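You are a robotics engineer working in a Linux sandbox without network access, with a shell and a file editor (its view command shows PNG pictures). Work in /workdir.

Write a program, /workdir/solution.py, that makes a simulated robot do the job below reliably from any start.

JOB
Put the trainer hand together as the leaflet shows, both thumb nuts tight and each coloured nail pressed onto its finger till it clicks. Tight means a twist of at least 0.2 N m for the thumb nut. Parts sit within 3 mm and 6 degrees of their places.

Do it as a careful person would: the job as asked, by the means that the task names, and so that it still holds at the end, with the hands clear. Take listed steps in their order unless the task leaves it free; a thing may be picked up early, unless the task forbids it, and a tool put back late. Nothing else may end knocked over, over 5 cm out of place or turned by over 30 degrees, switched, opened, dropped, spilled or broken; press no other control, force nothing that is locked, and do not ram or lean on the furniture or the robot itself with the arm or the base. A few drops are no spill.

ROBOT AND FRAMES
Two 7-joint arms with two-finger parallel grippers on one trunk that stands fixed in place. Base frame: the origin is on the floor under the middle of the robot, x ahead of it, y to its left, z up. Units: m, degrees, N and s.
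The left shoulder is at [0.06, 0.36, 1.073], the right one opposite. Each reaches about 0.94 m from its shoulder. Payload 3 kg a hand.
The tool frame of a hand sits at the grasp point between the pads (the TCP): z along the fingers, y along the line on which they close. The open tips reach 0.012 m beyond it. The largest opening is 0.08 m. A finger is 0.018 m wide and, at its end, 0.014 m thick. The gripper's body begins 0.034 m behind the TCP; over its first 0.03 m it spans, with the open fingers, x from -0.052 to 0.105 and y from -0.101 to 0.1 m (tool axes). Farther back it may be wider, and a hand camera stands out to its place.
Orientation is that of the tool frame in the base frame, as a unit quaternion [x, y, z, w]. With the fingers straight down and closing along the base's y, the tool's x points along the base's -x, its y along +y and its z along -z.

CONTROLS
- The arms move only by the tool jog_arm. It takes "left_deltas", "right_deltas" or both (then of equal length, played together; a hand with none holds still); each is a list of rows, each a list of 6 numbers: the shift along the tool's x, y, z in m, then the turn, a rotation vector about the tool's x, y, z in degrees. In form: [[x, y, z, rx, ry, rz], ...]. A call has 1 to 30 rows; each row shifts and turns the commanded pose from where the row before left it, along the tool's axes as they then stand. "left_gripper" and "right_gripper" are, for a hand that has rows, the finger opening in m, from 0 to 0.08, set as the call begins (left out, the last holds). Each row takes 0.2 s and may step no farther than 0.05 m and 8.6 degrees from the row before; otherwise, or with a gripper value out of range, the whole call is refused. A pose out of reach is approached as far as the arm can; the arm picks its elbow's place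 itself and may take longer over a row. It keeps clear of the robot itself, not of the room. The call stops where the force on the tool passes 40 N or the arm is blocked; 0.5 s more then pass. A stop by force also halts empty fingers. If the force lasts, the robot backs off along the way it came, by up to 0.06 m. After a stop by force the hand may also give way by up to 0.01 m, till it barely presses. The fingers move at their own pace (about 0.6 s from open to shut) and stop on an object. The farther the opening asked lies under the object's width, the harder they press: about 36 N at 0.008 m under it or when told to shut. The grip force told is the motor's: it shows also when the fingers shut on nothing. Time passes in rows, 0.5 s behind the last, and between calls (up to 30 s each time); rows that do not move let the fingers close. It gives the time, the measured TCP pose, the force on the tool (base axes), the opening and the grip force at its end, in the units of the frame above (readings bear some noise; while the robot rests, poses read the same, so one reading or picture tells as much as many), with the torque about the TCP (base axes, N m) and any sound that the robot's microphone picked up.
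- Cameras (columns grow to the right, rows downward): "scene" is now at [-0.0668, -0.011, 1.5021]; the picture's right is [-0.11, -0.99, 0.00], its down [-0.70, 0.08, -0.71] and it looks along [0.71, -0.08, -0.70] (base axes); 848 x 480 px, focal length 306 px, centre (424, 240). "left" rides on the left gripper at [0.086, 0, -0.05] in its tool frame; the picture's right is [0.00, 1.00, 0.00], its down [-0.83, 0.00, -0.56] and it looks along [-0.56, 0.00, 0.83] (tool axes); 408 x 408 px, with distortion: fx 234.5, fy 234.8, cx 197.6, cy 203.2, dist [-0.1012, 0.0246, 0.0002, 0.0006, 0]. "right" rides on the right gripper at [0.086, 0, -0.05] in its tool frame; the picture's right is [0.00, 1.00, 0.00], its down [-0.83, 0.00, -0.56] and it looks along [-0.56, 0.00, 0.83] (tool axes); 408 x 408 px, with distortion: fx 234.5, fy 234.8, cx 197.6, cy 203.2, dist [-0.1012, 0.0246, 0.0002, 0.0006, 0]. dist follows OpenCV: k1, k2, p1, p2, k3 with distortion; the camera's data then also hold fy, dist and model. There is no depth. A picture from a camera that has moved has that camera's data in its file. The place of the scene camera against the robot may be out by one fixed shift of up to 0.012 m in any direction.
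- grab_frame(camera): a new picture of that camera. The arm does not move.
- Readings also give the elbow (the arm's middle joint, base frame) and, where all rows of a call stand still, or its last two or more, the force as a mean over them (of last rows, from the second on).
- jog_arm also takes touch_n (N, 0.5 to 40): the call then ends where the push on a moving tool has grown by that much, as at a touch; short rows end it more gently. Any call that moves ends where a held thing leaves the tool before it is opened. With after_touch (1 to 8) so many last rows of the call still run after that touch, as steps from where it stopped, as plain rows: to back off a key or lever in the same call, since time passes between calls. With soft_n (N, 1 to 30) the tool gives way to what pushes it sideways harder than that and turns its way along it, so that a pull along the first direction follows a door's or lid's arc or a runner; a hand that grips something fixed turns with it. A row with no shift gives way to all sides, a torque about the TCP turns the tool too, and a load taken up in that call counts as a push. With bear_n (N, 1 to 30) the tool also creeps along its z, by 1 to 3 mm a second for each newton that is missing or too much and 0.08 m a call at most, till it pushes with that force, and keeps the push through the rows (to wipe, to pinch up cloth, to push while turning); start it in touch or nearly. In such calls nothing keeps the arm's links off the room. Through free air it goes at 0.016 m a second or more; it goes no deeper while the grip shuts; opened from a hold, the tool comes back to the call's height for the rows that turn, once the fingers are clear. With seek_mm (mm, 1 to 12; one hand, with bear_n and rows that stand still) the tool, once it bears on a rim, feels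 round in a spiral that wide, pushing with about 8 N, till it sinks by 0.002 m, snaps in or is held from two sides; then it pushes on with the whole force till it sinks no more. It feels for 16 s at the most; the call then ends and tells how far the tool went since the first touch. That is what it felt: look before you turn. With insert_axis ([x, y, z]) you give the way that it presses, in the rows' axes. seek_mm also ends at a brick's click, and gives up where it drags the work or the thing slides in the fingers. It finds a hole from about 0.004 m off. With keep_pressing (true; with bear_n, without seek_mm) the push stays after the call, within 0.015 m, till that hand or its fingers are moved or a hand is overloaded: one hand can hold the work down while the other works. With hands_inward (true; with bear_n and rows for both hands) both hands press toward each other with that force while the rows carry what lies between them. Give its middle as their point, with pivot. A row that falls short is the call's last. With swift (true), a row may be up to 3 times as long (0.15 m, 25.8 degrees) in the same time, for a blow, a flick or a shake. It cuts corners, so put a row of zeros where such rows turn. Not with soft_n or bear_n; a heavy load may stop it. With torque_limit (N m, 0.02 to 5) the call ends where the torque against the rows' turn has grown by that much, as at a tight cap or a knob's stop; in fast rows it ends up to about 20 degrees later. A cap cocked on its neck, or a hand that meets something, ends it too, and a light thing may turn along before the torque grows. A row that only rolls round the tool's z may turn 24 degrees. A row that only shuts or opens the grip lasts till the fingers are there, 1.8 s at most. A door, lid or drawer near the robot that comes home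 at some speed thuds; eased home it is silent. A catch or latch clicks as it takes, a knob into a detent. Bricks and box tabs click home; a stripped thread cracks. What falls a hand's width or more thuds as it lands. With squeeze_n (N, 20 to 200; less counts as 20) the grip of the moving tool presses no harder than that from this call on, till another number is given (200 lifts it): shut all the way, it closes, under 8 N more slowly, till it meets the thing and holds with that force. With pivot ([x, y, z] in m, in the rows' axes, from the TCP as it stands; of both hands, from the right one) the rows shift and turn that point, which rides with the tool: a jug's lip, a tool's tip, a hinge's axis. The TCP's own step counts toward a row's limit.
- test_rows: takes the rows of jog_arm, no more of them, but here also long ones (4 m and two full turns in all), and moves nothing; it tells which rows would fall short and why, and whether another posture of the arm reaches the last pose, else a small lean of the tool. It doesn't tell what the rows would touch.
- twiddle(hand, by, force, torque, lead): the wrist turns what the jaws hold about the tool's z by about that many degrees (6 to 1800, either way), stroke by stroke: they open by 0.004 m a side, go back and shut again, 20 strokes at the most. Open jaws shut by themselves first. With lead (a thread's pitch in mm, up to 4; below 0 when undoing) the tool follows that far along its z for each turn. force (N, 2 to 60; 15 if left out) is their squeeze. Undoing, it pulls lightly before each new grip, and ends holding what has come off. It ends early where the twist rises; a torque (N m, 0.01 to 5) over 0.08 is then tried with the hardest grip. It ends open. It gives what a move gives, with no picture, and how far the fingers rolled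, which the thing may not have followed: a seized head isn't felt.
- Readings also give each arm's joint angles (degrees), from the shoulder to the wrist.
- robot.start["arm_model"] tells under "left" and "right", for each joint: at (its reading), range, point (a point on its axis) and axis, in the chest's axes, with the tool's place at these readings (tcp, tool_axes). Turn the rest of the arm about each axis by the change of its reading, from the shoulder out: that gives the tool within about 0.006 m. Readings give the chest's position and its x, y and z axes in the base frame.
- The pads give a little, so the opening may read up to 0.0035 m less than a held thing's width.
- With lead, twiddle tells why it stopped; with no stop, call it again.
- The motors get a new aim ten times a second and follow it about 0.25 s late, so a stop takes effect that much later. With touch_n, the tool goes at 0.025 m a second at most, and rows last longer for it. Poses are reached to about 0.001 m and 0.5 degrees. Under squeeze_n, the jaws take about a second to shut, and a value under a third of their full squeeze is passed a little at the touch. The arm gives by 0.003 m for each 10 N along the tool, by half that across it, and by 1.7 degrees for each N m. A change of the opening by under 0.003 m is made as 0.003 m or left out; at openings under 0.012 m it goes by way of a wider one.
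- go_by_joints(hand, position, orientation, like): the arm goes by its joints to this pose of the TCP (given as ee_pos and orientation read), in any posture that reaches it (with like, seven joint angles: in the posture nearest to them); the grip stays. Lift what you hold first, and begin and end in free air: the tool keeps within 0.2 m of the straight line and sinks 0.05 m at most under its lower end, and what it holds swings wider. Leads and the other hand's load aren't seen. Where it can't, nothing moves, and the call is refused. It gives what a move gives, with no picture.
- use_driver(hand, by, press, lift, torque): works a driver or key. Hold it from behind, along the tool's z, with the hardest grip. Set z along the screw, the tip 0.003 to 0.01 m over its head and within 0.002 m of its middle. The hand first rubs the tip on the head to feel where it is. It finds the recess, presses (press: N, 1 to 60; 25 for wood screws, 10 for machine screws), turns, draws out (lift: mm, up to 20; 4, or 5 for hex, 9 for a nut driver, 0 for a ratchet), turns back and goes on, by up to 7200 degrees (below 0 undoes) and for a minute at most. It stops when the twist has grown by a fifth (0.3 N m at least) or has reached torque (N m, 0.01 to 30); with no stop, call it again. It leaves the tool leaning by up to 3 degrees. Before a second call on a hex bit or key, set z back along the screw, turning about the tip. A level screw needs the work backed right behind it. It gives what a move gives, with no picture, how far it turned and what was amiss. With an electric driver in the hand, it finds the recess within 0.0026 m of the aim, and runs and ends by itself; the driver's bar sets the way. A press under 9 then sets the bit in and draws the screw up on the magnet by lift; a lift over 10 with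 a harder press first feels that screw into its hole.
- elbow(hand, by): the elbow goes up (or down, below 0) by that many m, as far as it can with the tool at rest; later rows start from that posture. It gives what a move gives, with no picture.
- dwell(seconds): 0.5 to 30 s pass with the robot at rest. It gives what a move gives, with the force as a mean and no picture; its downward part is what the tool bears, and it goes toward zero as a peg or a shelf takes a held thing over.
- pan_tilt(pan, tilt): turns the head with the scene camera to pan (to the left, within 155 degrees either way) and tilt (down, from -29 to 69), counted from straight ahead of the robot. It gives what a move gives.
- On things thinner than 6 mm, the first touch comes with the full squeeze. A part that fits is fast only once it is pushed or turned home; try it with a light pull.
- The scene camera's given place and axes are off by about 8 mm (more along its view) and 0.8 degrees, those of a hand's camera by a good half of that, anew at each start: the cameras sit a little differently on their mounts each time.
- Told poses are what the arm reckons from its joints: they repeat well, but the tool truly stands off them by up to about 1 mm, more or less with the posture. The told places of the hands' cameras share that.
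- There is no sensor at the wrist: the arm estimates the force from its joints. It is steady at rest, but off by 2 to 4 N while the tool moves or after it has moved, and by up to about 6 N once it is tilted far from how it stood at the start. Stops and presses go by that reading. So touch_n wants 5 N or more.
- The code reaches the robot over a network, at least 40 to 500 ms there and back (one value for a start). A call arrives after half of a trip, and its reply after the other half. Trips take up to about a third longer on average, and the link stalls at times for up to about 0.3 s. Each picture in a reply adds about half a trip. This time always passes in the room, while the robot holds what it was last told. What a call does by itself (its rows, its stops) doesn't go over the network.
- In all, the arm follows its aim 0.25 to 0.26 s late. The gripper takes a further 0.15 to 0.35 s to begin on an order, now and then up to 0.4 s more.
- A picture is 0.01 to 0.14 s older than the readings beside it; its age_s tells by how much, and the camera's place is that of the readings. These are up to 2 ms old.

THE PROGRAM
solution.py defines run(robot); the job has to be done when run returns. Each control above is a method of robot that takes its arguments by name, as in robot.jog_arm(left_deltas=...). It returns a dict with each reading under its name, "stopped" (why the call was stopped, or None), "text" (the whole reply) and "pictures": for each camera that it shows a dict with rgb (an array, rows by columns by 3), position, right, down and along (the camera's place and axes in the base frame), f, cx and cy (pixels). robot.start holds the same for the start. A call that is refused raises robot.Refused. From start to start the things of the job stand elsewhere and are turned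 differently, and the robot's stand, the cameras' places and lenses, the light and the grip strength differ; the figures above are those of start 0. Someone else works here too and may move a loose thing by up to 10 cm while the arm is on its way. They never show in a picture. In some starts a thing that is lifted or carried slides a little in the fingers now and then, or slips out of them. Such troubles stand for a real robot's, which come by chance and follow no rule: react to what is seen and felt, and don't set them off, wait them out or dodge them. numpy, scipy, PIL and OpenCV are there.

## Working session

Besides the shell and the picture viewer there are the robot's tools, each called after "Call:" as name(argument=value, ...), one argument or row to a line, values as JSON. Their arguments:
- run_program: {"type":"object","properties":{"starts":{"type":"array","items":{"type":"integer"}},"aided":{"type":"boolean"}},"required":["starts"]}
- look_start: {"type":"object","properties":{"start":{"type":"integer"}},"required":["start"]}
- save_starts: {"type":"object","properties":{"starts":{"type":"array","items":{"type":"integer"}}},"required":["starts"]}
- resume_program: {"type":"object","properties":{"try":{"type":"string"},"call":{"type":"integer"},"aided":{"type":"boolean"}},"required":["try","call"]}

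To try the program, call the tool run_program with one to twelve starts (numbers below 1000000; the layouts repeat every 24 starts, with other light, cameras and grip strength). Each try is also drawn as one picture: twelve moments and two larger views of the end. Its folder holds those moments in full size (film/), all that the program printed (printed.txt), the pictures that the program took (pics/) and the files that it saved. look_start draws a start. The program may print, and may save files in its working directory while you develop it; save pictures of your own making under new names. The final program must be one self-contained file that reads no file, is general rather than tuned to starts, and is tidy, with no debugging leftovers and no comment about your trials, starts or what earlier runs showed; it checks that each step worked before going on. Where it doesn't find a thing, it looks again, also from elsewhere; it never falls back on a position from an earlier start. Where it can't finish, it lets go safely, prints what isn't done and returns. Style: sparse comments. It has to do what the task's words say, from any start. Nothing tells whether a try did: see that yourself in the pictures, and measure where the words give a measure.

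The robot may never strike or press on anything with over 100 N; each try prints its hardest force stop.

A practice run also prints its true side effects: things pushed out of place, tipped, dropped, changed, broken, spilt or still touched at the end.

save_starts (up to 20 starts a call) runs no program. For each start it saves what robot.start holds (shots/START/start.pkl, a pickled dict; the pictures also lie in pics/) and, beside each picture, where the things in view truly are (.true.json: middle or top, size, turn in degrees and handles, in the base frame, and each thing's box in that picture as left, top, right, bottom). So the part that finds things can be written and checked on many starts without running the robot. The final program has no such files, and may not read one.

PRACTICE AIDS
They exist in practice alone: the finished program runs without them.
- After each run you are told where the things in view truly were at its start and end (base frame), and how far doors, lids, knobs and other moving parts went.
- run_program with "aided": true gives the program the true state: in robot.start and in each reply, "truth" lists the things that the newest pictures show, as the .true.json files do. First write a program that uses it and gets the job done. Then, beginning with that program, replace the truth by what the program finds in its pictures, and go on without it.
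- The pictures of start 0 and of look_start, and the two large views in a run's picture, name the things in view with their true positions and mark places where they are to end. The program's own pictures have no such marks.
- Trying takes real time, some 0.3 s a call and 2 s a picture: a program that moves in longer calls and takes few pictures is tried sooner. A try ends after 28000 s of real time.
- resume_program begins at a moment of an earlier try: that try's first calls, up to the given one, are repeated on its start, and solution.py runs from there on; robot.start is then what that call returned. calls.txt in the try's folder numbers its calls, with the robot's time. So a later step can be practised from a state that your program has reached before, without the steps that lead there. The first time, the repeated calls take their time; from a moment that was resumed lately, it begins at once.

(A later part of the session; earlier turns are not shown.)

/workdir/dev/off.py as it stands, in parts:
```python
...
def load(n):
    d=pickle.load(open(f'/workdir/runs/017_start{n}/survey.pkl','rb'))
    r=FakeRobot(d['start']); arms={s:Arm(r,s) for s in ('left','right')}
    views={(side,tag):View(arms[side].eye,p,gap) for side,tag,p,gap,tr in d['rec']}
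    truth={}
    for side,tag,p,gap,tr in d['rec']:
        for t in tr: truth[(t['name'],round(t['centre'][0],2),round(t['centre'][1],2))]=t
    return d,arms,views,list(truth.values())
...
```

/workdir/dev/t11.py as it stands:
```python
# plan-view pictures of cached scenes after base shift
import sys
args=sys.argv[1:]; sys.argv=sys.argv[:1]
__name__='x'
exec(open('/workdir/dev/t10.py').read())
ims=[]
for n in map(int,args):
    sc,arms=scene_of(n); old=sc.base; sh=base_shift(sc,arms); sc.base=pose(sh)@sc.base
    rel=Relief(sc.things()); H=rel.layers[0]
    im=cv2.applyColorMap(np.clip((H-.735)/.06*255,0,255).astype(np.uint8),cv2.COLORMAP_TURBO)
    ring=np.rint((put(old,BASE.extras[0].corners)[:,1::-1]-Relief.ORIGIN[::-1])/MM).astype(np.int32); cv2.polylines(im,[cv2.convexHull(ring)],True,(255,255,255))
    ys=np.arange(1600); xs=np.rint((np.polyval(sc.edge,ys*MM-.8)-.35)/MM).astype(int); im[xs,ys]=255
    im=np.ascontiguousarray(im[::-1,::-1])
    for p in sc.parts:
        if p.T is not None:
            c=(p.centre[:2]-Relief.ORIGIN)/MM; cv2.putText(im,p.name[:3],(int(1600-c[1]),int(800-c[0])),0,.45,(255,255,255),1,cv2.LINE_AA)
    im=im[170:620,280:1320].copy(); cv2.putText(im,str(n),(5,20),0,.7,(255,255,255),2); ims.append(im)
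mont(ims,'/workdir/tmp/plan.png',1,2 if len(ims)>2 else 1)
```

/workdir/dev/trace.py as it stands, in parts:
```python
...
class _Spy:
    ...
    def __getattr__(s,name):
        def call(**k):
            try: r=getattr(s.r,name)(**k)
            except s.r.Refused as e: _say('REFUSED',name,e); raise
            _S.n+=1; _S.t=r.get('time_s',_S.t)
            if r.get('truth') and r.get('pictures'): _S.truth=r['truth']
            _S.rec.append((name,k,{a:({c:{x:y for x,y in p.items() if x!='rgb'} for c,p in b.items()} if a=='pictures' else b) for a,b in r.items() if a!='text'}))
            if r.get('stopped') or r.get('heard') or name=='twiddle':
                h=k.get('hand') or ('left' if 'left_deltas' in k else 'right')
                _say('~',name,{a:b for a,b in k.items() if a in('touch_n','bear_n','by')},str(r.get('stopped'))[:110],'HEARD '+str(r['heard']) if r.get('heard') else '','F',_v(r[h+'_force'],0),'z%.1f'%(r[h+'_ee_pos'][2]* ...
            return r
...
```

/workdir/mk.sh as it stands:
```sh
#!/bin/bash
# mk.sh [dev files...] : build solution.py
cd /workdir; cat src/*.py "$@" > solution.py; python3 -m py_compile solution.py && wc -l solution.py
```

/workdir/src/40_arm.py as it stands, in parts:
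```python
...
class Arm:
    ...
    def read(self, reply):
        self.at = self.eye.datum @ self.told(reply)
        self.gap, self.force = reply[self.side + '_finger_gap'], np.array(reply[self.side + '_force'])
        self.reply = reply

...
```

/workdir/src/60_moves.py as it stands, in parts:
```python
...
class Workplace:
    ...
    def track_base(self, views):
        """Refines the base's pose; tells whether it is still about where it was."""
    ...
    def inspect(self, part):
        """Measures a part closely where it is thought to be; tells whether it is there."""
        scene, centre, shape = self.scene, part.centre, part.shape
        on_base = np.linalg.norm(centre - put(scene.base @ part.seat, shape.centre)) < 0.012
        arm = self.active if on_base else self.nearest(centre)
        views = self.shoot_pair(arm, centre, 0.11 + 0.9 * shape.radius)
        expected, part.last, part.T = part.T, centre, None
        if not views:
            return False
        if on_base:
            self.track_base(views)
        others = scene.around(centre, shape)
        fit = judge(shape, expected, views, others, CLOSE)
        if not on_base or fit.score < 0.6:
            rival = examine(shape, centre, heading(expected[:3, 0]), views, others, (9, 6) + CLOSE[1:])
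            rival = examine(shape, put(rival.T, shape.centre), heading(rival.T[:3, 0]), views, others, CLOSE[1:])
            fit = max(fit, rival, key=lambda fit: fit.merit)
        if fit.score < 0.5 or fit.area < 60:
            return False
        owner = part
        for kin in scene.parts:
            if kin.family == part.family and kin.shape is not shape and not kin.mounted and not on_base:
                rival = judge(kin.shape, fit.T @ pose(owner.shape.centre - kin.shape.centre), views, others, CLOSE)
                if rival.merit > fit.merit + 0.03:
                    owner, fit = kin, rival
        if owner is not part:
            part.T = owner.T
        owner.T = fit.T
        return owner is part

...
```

Call:
run_program(
  starts=[13,2],
  aided=true,
)

```text
start 13: the program ran to its end; ended at 206 s after 107 calls; force stops 0; side effects: none; picture: runs/019_start13/film.png
truly, at the start (base frame, m): trainer hand base middle [0.739, 0.034, 0.777], turned -91.0 degrees; hand cushion middle [0.83, 0.218, 0.76], turned -90.0 degrees; trainer palm middle [0.828, 0.307, 0.766], turned -90.0 degrees; trainer hand back middle [0.828, 0.408, 0.76], turned -90.0 degrees; wrist cuff middle [0.657, 0.308, 0.755], turned 163.0 degrees; trainer thumb middle [0.81, -0.31, 0.762], turned -90.0 degrees; trainer medium finger middle [0.851, -0.126, 0.755], turned 34.0 degrees; trainer long finger middle [0.811, -0.21, 0.763], turned -90.0 degrees; trainer medium finger middle [0.652, -0.315, 0.748], turned 177.0 degrees; trainer short finger middle [0.809, -0.26, 0.762], turned -90.0 degrees; thumb nut middle [0.653, 0.389, 0.747], turned 162.0 degrees; thumb nut middle [0.737, 0.371, 0.755], turned -26.0 degrees; purple trainer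 nail middle [0.701, -0.26, 0.763], turned -90.0 degrees; red trainer nail middle [0.701, -0.36, 0.763], turned -90.0 degrees; teal trainer nail middle [0.701, -0.16, 0.763], turned -90.0 degrees; yellow trainer nail middle [0.701, -0.21, 0.763], turned -90.0 degrees
truly, at the end (base frame, m): trainer hand base middle [0.675, 0.029, 0.777], turned -91.0 degrees; hand cushion middle [0.725, 0.016, 0.759], turned -91.0 degrees; trainer palm middle [0.723, 0.023, 0.775], turned -91.0 degrees; trainer hand back middle [0.828, 0.408, 0.76], turned -90.0 degrees; wrist cuff middle [0.657, 0.308, 0.755], turned 163.0 degrees; trainer thumb middle [0.81, -0.31, 0.762], turned -90.0 degrees; trainer medium finger middle [0.851, -0.126, 0.755], turned 34.0 degrees; trainer long finger middle [0.811, -0.21, 0.763], turned -90.0 degrees; trainer medium finger middle [0.652, -0.315, 0.748], turned 177.0 degrees; trainer short finger middle [0.809, -0.26, 0.762], turned -90.0 degrees; thumb nut middle [0.653, 0.389, 0.747], turned 162.0 degrees; thumb nut middle [0.737, 0.371, 0.755], turned -26.0 degrees; purple trainer nail middle [0.701, -0.26, 0.763], turned -90.0 degrees; red trainer nail middle [0.701, -0.36, 0.763], turned -90.0 degrees; teal trainer nail middle [0.701, -0.16, 0.763], turned -90.0 degrees; yellow trainer nail middle [0.701, -0.21, 0.763], turned -90.0 degrees
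truly, parts that move: pink mailer front wall turns from 90 (shut) to 0 (open) degrees: 0 at the start, 0 to 0 on the way, 0 at the end; pink mailer right front ear turns from 90 (shut) to 0 (open) degrees: -0 at the start, -0 to -0 on the way, -0 at the end; pink mailer left front ear turns from 90 (shut) to 0 (open) degrees: -0 at the start, -0 to -0 on the way, -0 at the end
Not done: thumb, little finger, middle finger, index finger, ring finger, back, cuff, front nut, rear nut, purple nail, blue nail, teal nail, red nail, yellow nail
sim 206 s, cpu 36 s, calls 107

start 2: the program ran to its end; ended at 219 s after 117 calls; force stops 0; side effects: none; picture: runs/019_start2/film.png
truly, at the start (base frame, m): trainer hand base middle [0.768, -0.022, 0.777], turned -92.0 degrees; hand cushion middle [0.827, 0.192, 0.76], turned -93.0 degrees; trainer palm middle [0.83, 0.281, 0.766], turned -93.0 degrees; trainer hand back middle [0.835, 0.382, 0.76], turned -93.0 degrees; wrist cuff middle [0.659, 0.373, 0.755], turned 127.0 degrees; trainer thumb middle [0.81, -0.36, 0.762], turned -90.0 degrees; trainer medium finger middle [0.777, -0.152, 0.749], turned 178.0 degrees; trainer long finger middle [0.811, -0.26, 0.763], turned -90.0 degrees; trainer medium finger middle [0.638, -0.36, 0.748], turned -5.0 degrees; trainer short finger middle [0.809, -0.31, 0.762], turned -90.0 degrees; thumb nut middle [0.717, 0.267, 0.755], turned 34.0 degrees; thumb nut middle [0.713, 0.205, 0.755], turned 0.0 degrees; purple trainer nail middle [0.701, -0.31, 0.763], turned -90.0 degrees; red trainer nail middle [0.701, -0.41, 0.763], turned -90.0 degrees; teal trainer nail middle [0.701, -0.21, 0.763], turned -90.0 degrees; yellow trainer nail middle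 [0.701, -0.26, 0.763], turned -90.0 degrees
truly, at the end (base frame, m): trainer hand base middle [0.673, 0.028, 0.777], turned -91.0 degrees; hand cushion middle [0.723, 0.015, 0.759], turned -91.0 degrees; trainer palm middle [0.722, 0.02, 0.775], turned -91.0 degrees; trainer hand back middle [0.835, 0.382, 0.76], turned -93.0 degrees; wrist cuff middle [0.659, 0.373, 0.755], turned 127.0 degrees; trainer thumb middle [0.81, -0.36, 0.762], turned -90.0 degrees; trainer medium finger middle [0.777, -0.152, 0.749], turned 178.0 degrees; trainer long finger middle [0.811, -0.26, 0.763], turned -90.0 degrees; trainer medium finger middle [0.638, -0.36, 0.748], turned -5.0 degrees; trainer short finger middle [0.809, -0.31, 0.762], turned -90.0 degrees; thumb nut middle [0.717, 0.267, 0.755], turned 34.0 degrees; thumb nut middle [0.713, 0.205, 0.755], turned 0.0 degrees; purple trainer nail middle [0.701, -0.31, 0.763], turned -90.0 degrees; red trainer nail middle [0.701, -0.41, 0.763], turned -90.0 degrees; teal trainer nail middle [0.701, -0.21, 0.763], turned -90.0 degrees; yellow trainer nail middle [0.701, -0.26, 0.763], turned -90.0 degrees
truly, parts that move: pink mailer front wall turns from 90 (shut) to 0 (open) degrees: 0 at the start, 0 to 0 on the way, 0 at the end; pink mailer right front ear turns from 90 (shut) to 0 (open) degrees: -0 at the start, -0 to -0 on the way, -0 at the end
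Not done: thumb, little finger, middle finger, index finger, ring finger, back, cuff, front nut, rear nut, purple nail, blue nail, teal nail, red nail, yellow nail
sim 218 s, cpu 36 s, calls 117
```

```bash
cd /workdir && cat runs/019_start13/trace.txt runs/019_start2/trace.txt
```

```text
  11    18  calibrate True score0.84 mount(2.4,-3.8,6.5) err(1.1,0.1,0.0) yaw-0.2 tilt 0/0
  28    46  calibrate True score0.74 mount(1.3,1.9,-3.8) err(0.6,1.6,-0.0) yaw0.1 tilt 0/0
  36    90   ~ jog_arm {'touch_n': 6} stopped in row 8 (right hand): the force on the tool changed by as much as was asked; the commanded pose now l  F (3,-0,-1) z12.9 gap0.0 []
  37    90  feel_table -0.5
  37    90  calibrate True score0.74 mount(1.3,2.2,-4.2) err(0.6,1.6,-0.0) yaw0.1 tilt 0/0
  40   100   ~ jog_arm {'touch_n': 6} stopped in row 10 (left hand): the force on the tool changed by as much as was asked; the commanded pose now l  F (-0,0,1) z12.8 gap0.0 []
  41   100  feel_table -0.4
  41   100  calibrate True score0.84 mount(2.4,-3.6,6.2) err(1.1,0.1,-0.0) yaw-0.2 tilt 0/0
  41   100 survey edge (0.002,0.556) missing [] shift (-65,-5,0)
  46   110  track_base True score0.76 n763 err(0.2,1.4,-0.1) yaw0.1 tilt 0/0
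  47   114  grasp look score0.76 n763 corr(-1.0,1.0,-0.1)
  50   118  grasp gap9.8 F(3,-1,-1)
  58   130  track_base True score0.76 n765 err(0.4,1.5,-0.1) yaw-0.0 tilt 0/0
  58   130 draw_base_near rest (0,0,0)
  58   130 mount cushion
  63   138  inspect cushion True score0.95 n450 area5082 err(0.2,-0.8,-0.2) yaw-0.2 tilt 0/0 at(830,217,760) gap0.04
  67   143   track_base True score0.83 n806 err(0.9,0.5,-0.1) yaw-0.2 tilt 0/0
  67   143   pick cushion l G(0,35,16) lean8/8 open12 room8.1 c3.2
  69   147    grasp look score0.88 n322 corr(-0.2,0.1,0.0)
  72   153    grasp gap53.2 F(-1,-1,-0)
  73   154   place lift12.0 lean7 play6 c9.1
  76   158    look_in_hand score0.74 n297 moved(-0.2,0.9,-1.5)(0.4,0.4,-0.0) err(0.3,-0.5,-0.9) yaw-0.1 tilt 1/0
  78   164    thread True off(-0.7,-0.4,-0.1) F(2,-0,0) | hover base 0.92 n102 err(1.6,0.0,-0.1) yaw0.5 tilt 0/0
  84   170   track_base True score0.78 n327 err(1.0,0.5,-0.1) yaw-0.0 tilt 0/0
  84   170  inspect cushion True score0.95 n419 area5051 err(0.1,-0.7,-0.3) yaw-0.4 tilt 0/0 seat(0.9,0.1,0.5)
  84   170 mount palm
  88   174  inspect palm True score0.88 n522 area7850 err(0.7,-0.4,-0.6) yaw-0.2 tilt 0/0 at(829,306,765) gap0.49
  88   174   pick palm l G(0,49,17) lean15/15 open12 room4.1 c1.9
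  90   177    grasp look score0.73 n342 corr(-0.1,0.6,-0.1)
  93   182    grasp gap51.8 F(-0,-1,-1)
  94   184   place lift0.5 lean15 play6 c3.7
  97   188    look_in_hand score0.90 n224 moved(0.2,0.6,0.8)(-0.1,-0.3,-0.2) err(0.0,-0.9,-0.3) yaw-0.1 tilt 0/0
  99   194    thread True off(-1.1,0.2,0.2) F(3,-2,0) | hover base 0.10 n3 err(0.5,0.1,-0.1) yaw-0.1 tilt 0/0
 106   201   track_base False score0.41 n801 err(1.0,0.5,-0.1) yaw-0.0 tilt 0/0
 106   201  inspect palm True score0.86 n486 area7430 err(0.4,-0.7,-0.8) yaw-0.3 tilt 0/0 seat(0.8,-0.3,0.5)
  11    18  calibrate True score0.83 mount(-0.2,0.4,2.2) err(1.0,0.7,-0.0) yaw0.4 tilt 0/0
  28    46  calibrate True score0.84 mount(0.5,-2.9,6.5) err(1.1,0.8,-0.0) yaw0.4 tilt 0/0
  36    89   ~ jog_arm {'touch_n': 6} stopped in row 9 (right hand): the force on the tool changed by as much as was asked; the commanded pose now l  F (1,1,1) z13.6 gap0.0 []
  37    90  feel_table -1.2
  37    90  calibrate True score0.84 mount(0.5,-2.2,5.5) err(1.1,0.8,-0.0) yaw0.4 tilt 0/0
  40    98   ~ jog_arm {'touch_n': 6} stopped in row 8 (left hand): the force on the tool changed by as much as was asked; the commanded pose now li  F (-0,1,0) z12.3 gap0.0 []
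  41    99  feel_table 0.1
  41    99  calibrate True score0.83 mount(-0.2,0.4,2.3) err(1.0,0.7,-0.0) yaw0.5 tilt 0/0
  41    99 survey edge (-0.000,0.556) missing [] shift (-95,50,0)
  45   104  track_base True score0.81 n811 err(1.1,0.9,0.1) yaw0.4 tilt 0/0
  46   108  grasp look score0.81 n811 corr(0.2,0.3,0.1)
  49   112  grasp gap9.9 F(0,-0,2)
  50   116  ~ jog_arm {'touch_n': 25} stopped in row 8 (left hand): the force on the tool changed by as much as was asked; the commanded pose now li  F (-6,5,-0) z29.4 gap10.0 []
  57   125  track_base True score0.81 n807 err(0.1,1.2,0.0) yaw-0.4 tilt 0/0
  61   129  track_base True score0.81 n807 err(0.1,1.2,0.0) yaw-0.4 tilt 0/0
  62   133  grasp look score0.81 n807 corr(-0.0,-0.0,0.0)
  65   138  grasp gap10.0 F(2,-0,1)
  73   149  track_base True score0.82 n810 err(1.0,0.5,-0.0) yaw0.2 tilt 0/0
  73   149 draw_base_near rest (0,0,0)
  73   149 mount cushion
  77   154  inspect cushion True score0.94 n448 area4956 err(-0.9,0.1,-0.2) yaw-0.2 tilt 0/0 at(826,192,760) gap0.04
  77   154   pick cushion l G(0,35,16) lean7/8 open12 room8.5 c3.4
  79   157    grasp look score0.82 n313 corr(0.3,-0.1,0.1)
  82   162    grasp gap52.7 F(-1,0,0)
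  83   164   place lift12.0 lean7 play6 c9.4
  86   168    look_in_hand score0.69 n309 moved(-0.2,0.2,-1.1)(0.6,0.4,-0.1) err(0.8,0.5,-0.7) yaw-0.1 tilt 1/0
  88   174    thread True off(0.0,-0.1,0.2) F(2,-0,1) | hover base 0.92 n103 err(1.7,0.3,-0.0) yaw0.9 tilt 0/0
  94   180   track_base True score0.77 n322 err(0.7,0.7,-0.0) yaw0.3 tilt 0/0
  94   180  inspect cushion True score0.94 n418 area4904 err(-0.1,0.6,-0.4) yaw0.3 tilt 0/0 seat(0.3,-0.1,0.3)
  94   180 mount palm
  98   185  inspect palm True score0.83 n523 area7860 err(-0.5,0.5,-0.5) yaw-0.1 tilt 0/0 at(830,281,765) gap0.47
  98   185   pick palm l G(0,49,17) lean15/15 open12 room3.8 c1.9
 100   189    grasp look score0.68 n348 corr(0.1,-0.1,0.1)
 103   194    grasp gap51.7 F(1,-0,0)
 104   196   place lift4.0 lean15 play6 c4.5
 107   201    look_in_hand score0.74 n160 moved(0.6,0.5,0.4)(-0.3,-0.7,0.6) err(0.4,0.6,-0.5) yaw-0.1 tilt 1/1
 109   207    thread True off(0.2,0.4,-0.1) F(2,-1,0) | hover base 0.00 n0 err(0.7,0.7,-0.0) yaw0.3 tilt 0/0
 116   215   track_base True score0.43 n797 err(0.8,0.6,0.1) yaw0.3 tilt 0/0
 116   215  inspect palm True score0.87 n484 area7401 err(-0.2,1.0,-0.4) yaw-0.1 tilt 0/0 seat(0.2,-0.1,0.5)
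```

```bash
cd /workdir && python3 - <<'EOF'
import pickle,numpy as np
d=pickle.load(open('runs/019_start2/rec.pkl','rb'))
for i in (47,48,49,50,51,64,65,66):
    name,k,r=d['rec'][i]; h='left' if 'left_deltas' in k else 'right'
    print(i+1,name,h,len(k.get(h+'_deltas',[])),r['time_s'],r[h+'_ee_pos'],r[h+'_orientation'],r[h+'_force'],r[h+'_ft_torque'],r['stopped'])
for i in (44,56,72):
    print([t for t in d['rec'][i][2]['truth'] if 'base' in t['name']])
EOF
python3 dev/t11.py 2 13 2>&1 | tail -1; python3 dev/t11.py 2 3
```

```text
48 jog_arm left 3 110.9 [0.7106, 0.025, 0.7721] [0.824, 0.551, -0.108, 0.071] [0.5, -0.2, 0.3] [0.11, -0.06, 0.22] None
49 jog_arm left 1 112.5 [0.7106, 0.0256, 0.7715] [0.825, 0.549, -0.111, 0.074] [0.2, -0.5, 1.6] [0.13, -0.11, 0.14] None
50 jog_arm left 14 115.7 [0.666, 0.05, 0.7694] [0.824, 0.551, -0.11, 0.073] [-6.1, 4.7, -0.3] [0.17, -0.01, 0.18] stopped in row 8 (left hand): the force on the tool changed by as much as was asked; the commanded pose now lies on the row's line, as far along as the tool got
51 jog_arm left 1 117.6 [0.6661, 0.0501, 0.7695] [0.824, 0.551, -0.11, 0.073] [0.1, 0.6, -0.4] [0.05, -0.07, 0.11] None
52 jog_arm left 2 118.8 [0.667, 0.0489, 0.7968] [0.824, 0.551, -0.11, 0.073] [-0.3, -0.6, -0.2] [0.26, -0.05, 0.15] None
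65 jog_arm left 1 137.6 [0.6653, 0.0492, 0.7719] [0.824, 0.552, -0.108, 0.071] [1.9, -0.4, 1.2] [0.05, 0.03, -0.03] None
66 jog_arm left 7 140.6 [0.6151, 0.0749, 0.7696] [0.822, 0.555, -0.107, 0.073] [3.8, -0.6, -0.2] [-0.36, -0.39, 0.25] None
67 jog_arm left 1 142.0 [0.6149, 0.0747, 0.7708] [0.824, 0.551, -0.108, 0.072] [-0.4, 0.5, 0.0] [0.05, -0.14, -0.01] None
[{'name': 'trainer hand base', 'centre': [0.768, -0.022, 0.777], 'size': [0.2, 0.22, 0.074], 'yaw': -92.0, 'tilt': 0, 'foot_top_z': [0.74, 0.814]}]
[{'name': 'trainer hand base', 'centre': [0.724, 0.002, 0.777], 'size': [0.2, 0.22, 0.074], 'yaw': -91.0, 'tilt': 0, 'foot_top_z': [0.74, 0.814]}]
[{'name': 'trainer hand base', 'centre': [0.673, 0.028, 0.777], 'size': [0.2, 0.22, 0.074], 'yaw': -91.0, 'tilt': 0, 'foot_top_z': [0.74, 0.814]}]
FileNotFoundError: [Errno 2] No such file or directory: '/workdir/runs/017_start13/survey.pkl'
```

View /workdir/tmp/plan.png

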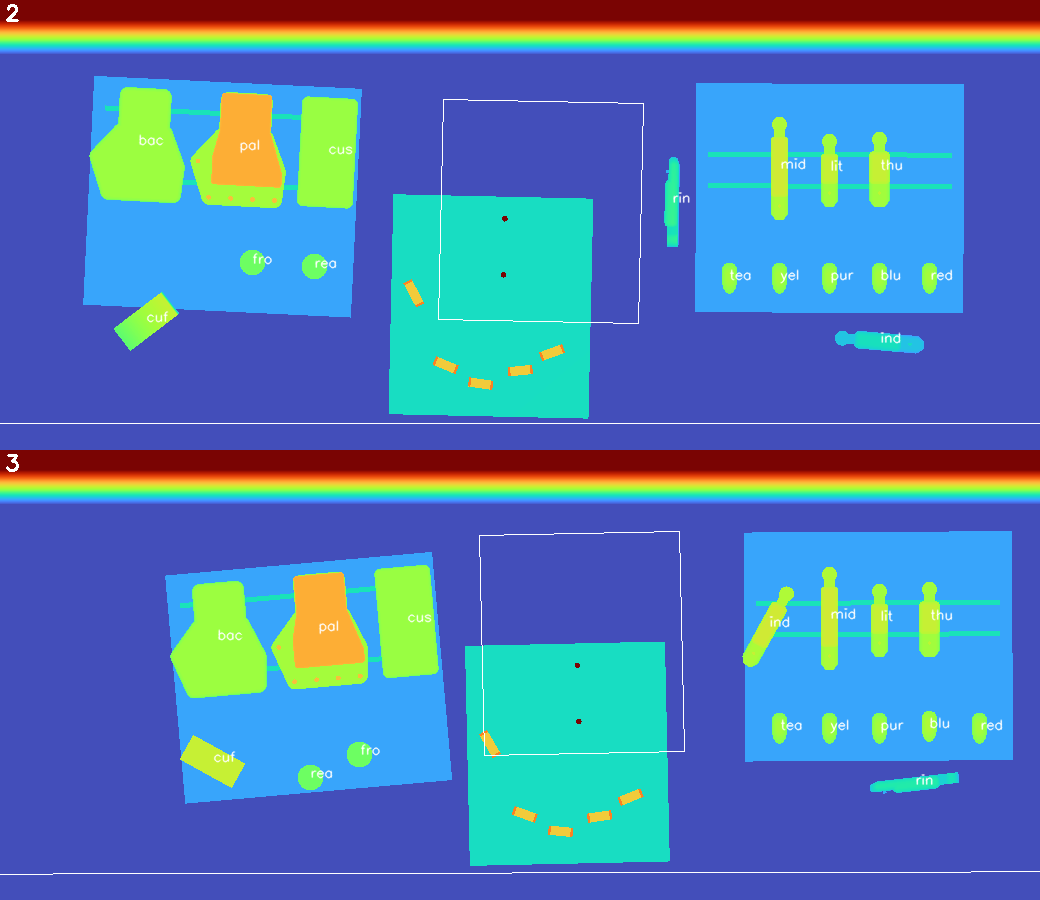

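```bash
cd /workdir && python3 - <<'EOF'
def sub(f,a,b,n=1):
    s=open(f).read(); assert s.count(a)>=1,(f,a); s=s.replace(a,b) if n==0 else s.replace(a,b,n); open(f,'w').write(s)
sub('src/60_moves.py','''        expected, part.last, part.T = part.T, centre, None
        if not views:
            return False
        if on_base:
            self.track_base(views)
''','''        if on_base and views:
            self.track_base(views)
        expected, part.last, part.T = part.T, centre, None
        if not views:
            return False
''')
sub('dev/trace.py',"str(r.get('stopped'))[:110]","str(r.get('stopped')).split('; the commanded')[0].replace('the force on the tool changed by as much as was asked','touch').replace('stopped in ','')[:130]")
EOF
cat > dev/sub.py <<'EOF'
import os; os.chdir('/workdir')
def sub(f,a,b,n=1):
    s=open(f).read(); assert s.count(a)>=1,(f,a); assert n==0 or s.count(a)==1,('many',f,a); open(f,'w').write(s.replace(a,b))
def block(f,a,b,new):
    s=open(f).read(); i=s.index(a); j=s.index(b,i+1) if b else len(s); open(f,'w').write(s[:i]+new+s[j:])
EOF
./mk.sh dev/trace.py
```

```text
1849 solution.py
```

Call:
run_program(
  starts=[13,2,7,19,17,10],
  aided=true,
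)

```text
start 13: the program ran to its end; ended at 371 s after 223 calls; force stops 0; side effects: none; picture: runs/020_start13/film.png
truly, at the start (base frame, m): trainer hand base middle [0.739, 0.034, 0.777], turned -91.0 degrees; hand cushion middle [0.83, 0.218, 0.76], turned -90.0 degrees; trainer palm middle [0.828, 0.307, 0.766], turned -90.0 degrees; trainer hand back middle [0.828, 0.408, 0.76], turned -90.0 degrees; wrist cuff middle [0.657, 0.308, 0.755], turned 163.0 degrees; trainer thumb middle [0.81, -0.31, 0.762], turned -90.0 degrees; trainer medium finger middle [0.851, -0.126, 0.755], turned 34.0 degrees; trainer long finger middle [0.811, -0.21, 0.763], turned -90.0 degrees; trainer medium finger middle [0.652, -0.315, 0.748], turned 177.0 degrees; trainer short finger middle [0.809, -0.26, 0.762], turned -90.0 degrees; thumb nut middle [0.653, 0.389, 0.747], turned 162.0 degrees; thumb nut middle [0.737, 0.371, 0.755], turned -26.0 degrees; purple trainer nail middle [0.701, -0.26, 0.763], turned -90.0 degrees; red trainer nail middle [0.701, -0.36, 0.763], turned -90.0 degrees; teal trainer nail middle [0.701, -0.16, 0.763], turned -90.0 degrees; yellow trainer nail middle [0.701, -0.21, 0.763], turned -90.0 degrees
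truly, at the end (base frame, m): trainer hand base middle [0.677, 0.029, 0.777], turned -91.0 degrees; hand cushion middle [0.728, 0.016, 0.759], turned -92.0 degrees; trainer palm middle [0.725, 0.022, 0.775], turned -91.0 degrees; trainer hand back middle [0.828, 0.408, 0.76], turned -90.0 degrees; wrist cuff middle [0.657, 0.308, 0.755], turned 163.0 degrees; trainer thumb middle [0.699, 0.089, 0.781], turned -153.0 degrees; trainer medium finger middle [0.642, 0.065, 0.781], turned -113.0 degrees; trainer long finger middle [0.633, 0.035, 0.781], turned -99.0 degrees; trainer medium finger middle [0.652, -0.315, 0.748], turned 177.0 degrees; trainer short finger middle [0.648, -0.026, 0.781], turned -70.0 degrees; thumb nut middle [0.653, 0.389, 0.747], turned 162.0 degrees; thumb nut middle [0.737, 0.371, 0.755], turned -26.0 degrees; purple trainer nail middle [0.701, -0.26, 0.763], turned -90.0 degrees; red trainer nail middle [0.701, -0.36, 0.763], turned -90.0 degrees; teal trainer nail middle [0.701, -0.16, 0.763], turned -90.0 degrees; yellow trainer nail middle [0.701, -0.21, 0.763], turned -90.0 degrees
truly, parts that move: pink mailer front wall turns from 90 (shut) to 0 (open) degrees: 0 at the start, 0 to 0 on the way, 0 at the end; pink mailer right front ear turns from 90 (shut) to 0 (open) degrees: -0 at the start, -0 to -0 on the way, -0 at the end; pink mailer left front ear turns from 90 (shut) to 0 (open) degrees: -0 at the start, -0 to -0 on the way, -0 at the end
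the jaws cannot get at the ring finger
the jaws cannot get at the ring finger
the jaws cannot get at the ring finger
Not done: ring finger, back, cuff, front nut, rear nut, purple nail, blue nail, teal nail, red nail, yellow nail
sim 371 s, cpu 61 s, calls 223

start 2: the program ran to its end; ended at 1304 s after 562 calls; force stops 0; side effects: none; picture: runs/020_start2/film.png
truly, at the start (base frame, m): trainer hand base middle [0.768, -0.022, 0.777], turned -92.0 degrees; hand cushion middle [0.827, 0.192, 0.76], turned -93.0 degrees; trainer palm middle [0.83, 0.281, 0.766], turned -93.0 degrees; trainer hand back middle [0.835, 0.382, 0.76], turned -93.0 degrees; wrist cuff middle [0.659, 0.373, 0.755], turned 127.0 degrees; trainer thumb middle [0.81, -0.36, 0.762], turned -90.0 degrees; trainer medium finger middle [0.777, -0.152, 0.749], turned 178.0 degrees; trainer long finger middle [0.811, -0.26, 0.763], turned -90.0 degrees; trainer medium finger middle [0.638, -0.36, 0.748], turned -5.0 degrees; trainer short finger middle [0.809, -0.31, 0.762], turned -90.0 degrees; thumb nut middle [0.717, 0.267, 0.755], turned 34.0 degrees; thumb nut middle [0.713, 0.205, 0.755], turned 0.0 degrees; purple trainer nail middle [0.701, -0.31, 0.763], turned -90.0 degrees; red trainer nail middle [0.701, -0.41, 0.763], turned -90.0 degrees; teal trainer nail middle [0.701, -0.21, 0.763], turned -90.0 degrees; yellow trainer nail middle [0.701, -0.26, 0.763], turned -90.0 degrees
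truly, at the end (base frame, m): trainer hand base middle [0.672, 0.025, 0.777], turned -91.0 degrees; hand cushion middle [0.723, 0.011, 0.759], turned -91.0 degrees; trainer palm middle [0.722, 0.017, 0.775], turned -92.0 degrees; trainer hand back middle [0.722, 0.018, 0.791], turned -92.0 degrees; wrist cuff middle [0.76, 0.011, 0.791], turned 89.0 degrees; trainer thumb middle [0.695, 0.084, 0.781], turned -148.0 degrees; trainer medium finger middle [0.635, 0.001, 0.782], turned -78.0 degrees; trainer long finger middle [0.629, 0.029, 0.781], turned -97.0 degrees; trainer medium finger middle [0.639, 0.059, 0.781], turned -111.0 degrees; trainer short finger middle [0.645, -0.03, 0.781], turned -68.0 degrees; thumb nut middle [0.704, 0.012, 0.803], turned 15.0 degrees; thumb nut middle [0.76, 0.011, 0.808], turned -51.0 degrees; purple trainer nail middle [0.68, 0.109, 0.788], turned -150.0 degrees; red trainer nail middle [0.605, 0.072, 0.788], turned -113.0 degrees; teal trainer nail middle [0.586, 0.035, 0.788], turned -100.0 degrees; yellow trainer nail middle [0.599, -0.006, 0.788], turned -83.0 degrees
truly, parts that move: pink mailer front wall turns from 90 (shut) to 0 (open) degrees: 0 at the start, 0 to 0 on the way, 0 at the end; pink mailer right front ear turns from 90 (shut) to 0 (open) degrees: -0 at the start, -0 to -0 on the way, -0 at the end; pink mailer left front ear turns from 90 (shut) to 0 (open) degrees: -0 at the start, -0 to -0 on the way, -0 at the end; nail bar stool seat turns from 0 (shut) to 360 (open) degrees: 0 at the start, 0 to 0 on the way, 0 at the end
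The trainer hand is together.
sim 1304 s, cpu 98 s, calls 562

start 7: the program ran to its end; ended at 1886 s after 816 calls; force stops 0; side effects: none; picture: runs/020_start7/film.png
truly, at the start (base frame, m): trainer hand base middle [0.742, -0.022, 0.777], turned -99.0 degrees; hand cushion middle [0.82, 0.152, 0.76], turned -90.0 degrees; trainer palm middle [0.819, 0.242, 0.766], turned -90.0 degrees; trainer hand back middle [0.819, 0.343, 0.76], turned -90.0 degrees; wrist cuff middle [0.609, 0.288, 0.75], turned -86.0 degrees; trainer thumb middle [0.743, -0.363, 0.762], turned -92.0 degrees; trainer medium finger middle [0.775, -0.168, 0.748], turned -88.0 degrees; trainer long finger middle [0.747, -0.263, 0.763], turned -92.0 degrees; trainer medium finger middle [0.742, -0.413, 0.763], turned -92.0 degrees; trainer short finger middle [0.744, -0.313, 0.762], turned -92.0 degrees; thumb nut middle [0.708, 0.174, 0.755], turned -66.0 degrees; thumb nut middle [0.659, 0.374, 0.755], turned -87.0 degrees; purple trainer nail middle [0.636, -0.31, 0.763], turned -92.0 degrees; red trainer nail middle [0.634, -0.41, 0.763], turned -92.0 degrees; teal trainer nail middle [0.639, -0.21, 0.763], turned -92.0 degrees; yellow trainer nail middle [0.638, -0.26, 0.763], turned -92.0 degrees
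truly, at the end (base frame, m): trainer hand base middle [0.687, -0.015, 0.777], turned -99.0 degrees; hand cushion middle [0.735, -0.035, 0.759], turned -99.0 degrees; trainer palm middle [0.735, -0.03, 0.775], turned -99.0 degrees; trainer hand back middle [0.735, -0.03, 0.791], turned -99.0 degrees; wrist cuff middle [0.772, -0.041, 0.791], turned 81.0 degrees; trainer thumb middle [0.717, 0.041, 0.781], turned -157.0 degrees; trainer medium finger middle [0.647, -0.038, 0.781], turned -91.0 degrees; trainer long finger middle [0.646, -0.004, 0.781], turned -106.0 degrees; trainer medium finger middle [0.659, 0.024, 0.781], turned -120.0 degrees; trainer short finger middle [0.652, -0.065, 0.781], turned -79.0 degrees; thumb nut middle [0.717, -0.032, 0.803], turned -82.0 degrees; thumb nut middle [0.772, -0.04, 0.808], turned -136.0 degrees; purple trainer nail middle [0.706, 0.068, 0.788], turned -161.0 degrees; red trainer nail middle [0.627, 0.043, 0.788], turned -120.0 degrees; teal trainer nail middle [0.62, -0.017, 0.768], turned -176.0 degrees; yellow trainer nail middle [0.61, -0.037, 0.788], turned -91.0 degrees
the jaws cannot get at the ring finger
the jaws shut badly on the purple nail
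the jaws shut badly on the blue nail
the teal nail has moved
the teal nail has moved
the teal nail has moved
the teal nail has moved
the teal nail has moved
the teal nail has moved
the teal nail has moved
the teal nail has moved
the teal nail has moved
the teal nail has moved
the teal nail has moved
the teal nail has moved
the teal nail has moved
the jaws shut badly on the teal nail
there is no room to put the teal nail down
the teal nail is nowhere to be seen
Not done: teal nail
sim 1886 s, cpu 136 s, calls 816

start 19: the program ran to its end; ended at 428 s after 275 calls; force stops 0; side effects: none; picture: runs/020_start19/film.png
truly, at the start (base frame, m): trainer hand base middle [0.778, -0.013, 0.777], turned 6.0 degrees; hand cushion middle [0.83, 0.168, 0.76], turned -90.0 degrees; trainer palm middle [0.828, 0.257, 0.766], turned -90.0 degrees; trainer hand back middle [0.828, 0.358, 0.76], turned -90.0 degrees; wrist cuff middle [0.619, 0.17, 0.75], turned -94.0 degrees; trainer thumb middle [0.805, -0.344, 0.762], turned -87.0 degrees; trainer medium finger middle [0.797, -0.195, 0.763], turned -87.0 degrees; trainer long finger middle [0.626, -0.396, 0.747], turned -1.0 degrees; trainer medium finger middle [0.837, -0.402, 0.761], turned 97.0 degrees; trainer short finger middle [0.848, -0.25, 0.759], turned -58.0 degrees; thumb nut middle [0.687, 0.42, 0.747], turned 122.0 degrees; thumb nut middle [0.729, 0.164, 0.755], turned 75.0 degrees; purple trainer nail middle [0.694, -0.301, 0.763], turned -87.0 degrees; red trainer nail middle [0.7, -0.4, 0.763], turned -87.0 degrees; teal trainer nail middle [0.688, -0.201, 0.763], turned -87.0 degrees; yellow trainer nail middle [0.691, -0.251, 0.763], turned -87.0 degrees
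truly, at the end (base frame, m): trainer hand base middle [0.722, -0.035, 0.777], turned 6.0 degrees; hand cushion middle [0.728, 0.017, 0.759], turned 6.0 degrees; trainer palm middle [0.723, 0.015, 0.775], turned 6.0 degrees; trainer hand back middle [0.828, 0.358, 0.76], turned -90.0 degrees; wrist cuff middle [0.619, 0.17, 0.75], turned -94.0 degrees; trainer thumb middle [0.66, -0.021, 0.781], turned -54.0 degrees; trainer medium finger middle [0.753, -0.071, 0.785], turned 12.0 degrees; trainer long finger middle [0.723, -0.079, 0.781], turned 0.0 degrees; trainer medium finger middle [0.691, -0.073, 0.781], turned -15.0 degrees; trainer short finger middle [0.78, -0.057, 0.781], turned 27.0 degrees; thumb nut middle [0.687, 0.42, 0.747], turned 122.0 degrees; thumb nut middle [0.729, 0.164, 0.755], turned 75.0 degrees; purple trainer nail middle [0.694, -0.301, 0.763], turned -87.0 degrees; red trainer nail middle [0.7, -0.4, 0.763], turned -87.0 degrees; teal trainer nail middle [0.688, -0.201, 0.763], turned -87.0 degrees; yellow trainer nail middle [0.691, -0.251, 0.763], turned -87.0 degrees
the middle finger has moved
the jaws cannot get at the ring finger
the jaws cannot get at the ring finger
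the jaws cannot get at the ring finger
Not done: ring finger, back, cuff, front nut, rear nut, purple nail, blue nail, teal nail, red nail, yellow nail
sim 428 s, cpu 57 s, calls 275

start 17: the program ran to its end; ended at 541 s after 319 calls; force stops 0; side effects: none; picture: runs/020_start17/film.png
truly, at the start (base frame, m): trainer hand base middle [0.758, 0.087, 0.777], turned 91.0 degrees; hand cushion middle [0.834, 0.286, 0.76], turned -82.0 degrees; trainer palm middle [0.82, 0.374, 0.766], turned -82.0 degrees; trainer hand back middle [0.805, 0.474, 0.76], turned -82.0 degrees; wrist cuff middle [0.692, 0.51, 0.755], turned -111.0 degrees; trainer thumb middle [0.782, -0.25, 0.758], turned -178.0 degrees; trainer medium finger middle [0.914, -0.217, 0.753], turned 102.0 degrees; trainer long finger middle [0.77, -0.156, 0.76], turned 134.0 degrees; trainer medium finger middle [0.813, -0.317, 0.763], turned -87.0 degrees; trainer short finger middle [0.652, -0.281, 0.748], turned -161.0 degrees; thumb nut middle [0.669, 0.315, 0.755], turned -43.0 degrees; thumb nut middle [0.665, 0.252, 0.749], turned -175.0 degrees; purple trainer nail middle [0.7, -0.222, 0.763], turned -87.0 degrees; red trainer nail middle [0.705, -0.322, 0.763], turned -87.0 degrees; teal trainer nail middle [0.696, -0.122, 0.763], turned -87.0 degrees; yellow trainer nail middle [0.698, -0.172, 0.763], turned -87.0 degrees
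truly, at the end (base frame, m): trainer hand base middle [0.673, 0.023, 0.777], turned 92.0 degrees; hand cushion middle [0.622, 0.033, 0.759], turned 91.0 degrees; trainer palm middle [0.623, 0.028, 0.775], turned 91.0 degrees; trainer hand back middle [0.805, 0.474, 0.76], turned -82.0 degrees; wrist cuff middle [0.692, 0.51, 0.755], turned -111.0 degrees; trainer thumb middle [0.782, -0.25, 0.758], turned -178.0 degrees; trainer medium finger middle [0.708, 0.052, 0.781], turned 100.0 degrees; trainer long finger middle [0.715, 0.019, 0.781], turned 85.0 degrees; trainer medium finger middle [0.708, -0.011, 0.781], turned 72.0 degrees; trainer short finger middle [0.698, 0.079, 0.781], turned 115.0 degrees; thumb nut middle [0.669, 0.315, 0.755], turned -43.0 degrees; thumb nut middle [0.665, 0.252, 0.749], turned -175.0 degrees; purple trainer nail middle [0.7, -0.222, 0.763], turned -87.0 degrees; red trainer nail middle [0.705, -0.322, 0.763], turned -87.0 degrees; teal trainer nail middle [0.696, -0.122, 0.763], turned -87.0 degrees; yellow trainer nail middle [0.698, -0.172, 0.763], turned -87.0 degrees
truly, parts that move: pink mailer right front ear turns from 90 (shut) to 0 (open) degrees: -0 at the start, -0 to -0 on the way, -0 at the end; pink mailer front wall turns from 90 (shut) to 0 (open) degrees: 0 at the start, 0 to 0 on the way, 0 at the end
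the jaws cannot get at the thumb
the part slipped out of the grip
the left arm did not get there: it fell short
the jaws shut badly on the ring finger
the jaws cannot get at the thumb
the jaws cannot get at the thumb
Not done: thumb, back, cuff, front nut, rear nut, purple nail, blue nail, teal nail, red nail, yellow nail
sim 541 s, cpu 76 s, calls 319

start 10: the program ran to its end; ended at 1453 s after 546 calls; force stops 0; side effects: none; picture: runs/020_start10/film.png
truly, at the start (base frame, m): trainer hand base middle [0.779, -0.02, 0.777], turned -89.0 degrees; hand cushion middle [0.824, 0.188, 0.76], turned -90.0 degrees; trainer palm middle [0.822, 0.277, 0.766], turned -90.0 degrees; trainer hand back middle [0.821, 0.378, 0.76], turned -90.0 degrees; wrist cuff middle [0.721, 0.419, 0.755], turned -134.0 degrees; trainer thumb middle [0.813, -0.358, 0.762], turned -88.0 degrees; trainer medium finger middle [0.9, -0.456, 0.748], turned -97.0 degrees; trainer long finger middle [0.789, -0.238, 0.762], turned -150.0 degrees; trainer medium finger middle [0.815, -0.408, 0.763], turned -88.0 degrees; trainer short finger middle [0.641, -0.364, 0.752], turned 121.0 degrees; thumb nut middle [0.913, 0.217, 0.747], turned 7.0 degrees; thumb nut middle [0.731, 0.239, 0.755], turned 5.0 degrees; purple trainer nail middle [0.703, -0.311, 0.763], turned -88.0 degrees; red trainer nail middle [0.706, -0.411, 0.763], turned -88.0 degrees; teal trainer nail middle [0.7, -0.211, 0.763], turned -88.0 degrees; yellow trainer nail middle [0.702, -0.261, 0.763], turned -88.0 degrees
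truly, at the end (base frame, m): trainer hand base middle [0.672, 0.022, 0.777], turned -88.0 degrees; trainer palm middle [0.722, 0.017, 0.775], turned -86.0 degrees; trainer hand back middle [0.722, 0.017, 0.791], turned -87.0 degrees; wrist cuff middle [0.761, 0.013, 0.791], turned -87.0 degrees; trainer thumb middle [0.692, 0.084, 0.782], turned -144.0 degrees; trainer medium finger middle [0.637, -0.007, 0.781], turned -83.0 degrees; trainer long finger middle [0.628, 0.025, 0.781], turned -97.0 degrees; trainer medium finger middle [0.636, 0.054, 0.781], turned -112.0 degrees; trainer short finger middle [0.648, -0.035, 0.781], turned -68.0 degrees; thumb nut middle [0.761, 0.013, 0.808], turned 97.0 degrees; thumb nut middle [0.705, 0.011, 0.803], turned -20.0 degrees; purple trainer nail middle [0.675, 0.108, 0.788], turned -151.0 degrees; red trainer nail middle [0.603, 0.068, 0.788], turned -117.0 degrees; teal trainer nail middle [0.585, 0.03, 0.788], turned -95.0 degrees; yellow trainer nail middle [0.601, -0.011, 0.788], turned -81.0 degrees; blue trainer nail middle [0.621, -0.046, 0.788], turned -68.0 degrees
the part slipped out of the grip
the jaws shut badly on the rear nut
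The trainer hand is together.
sim 1452 s, cpu 75 s, calls 546
```

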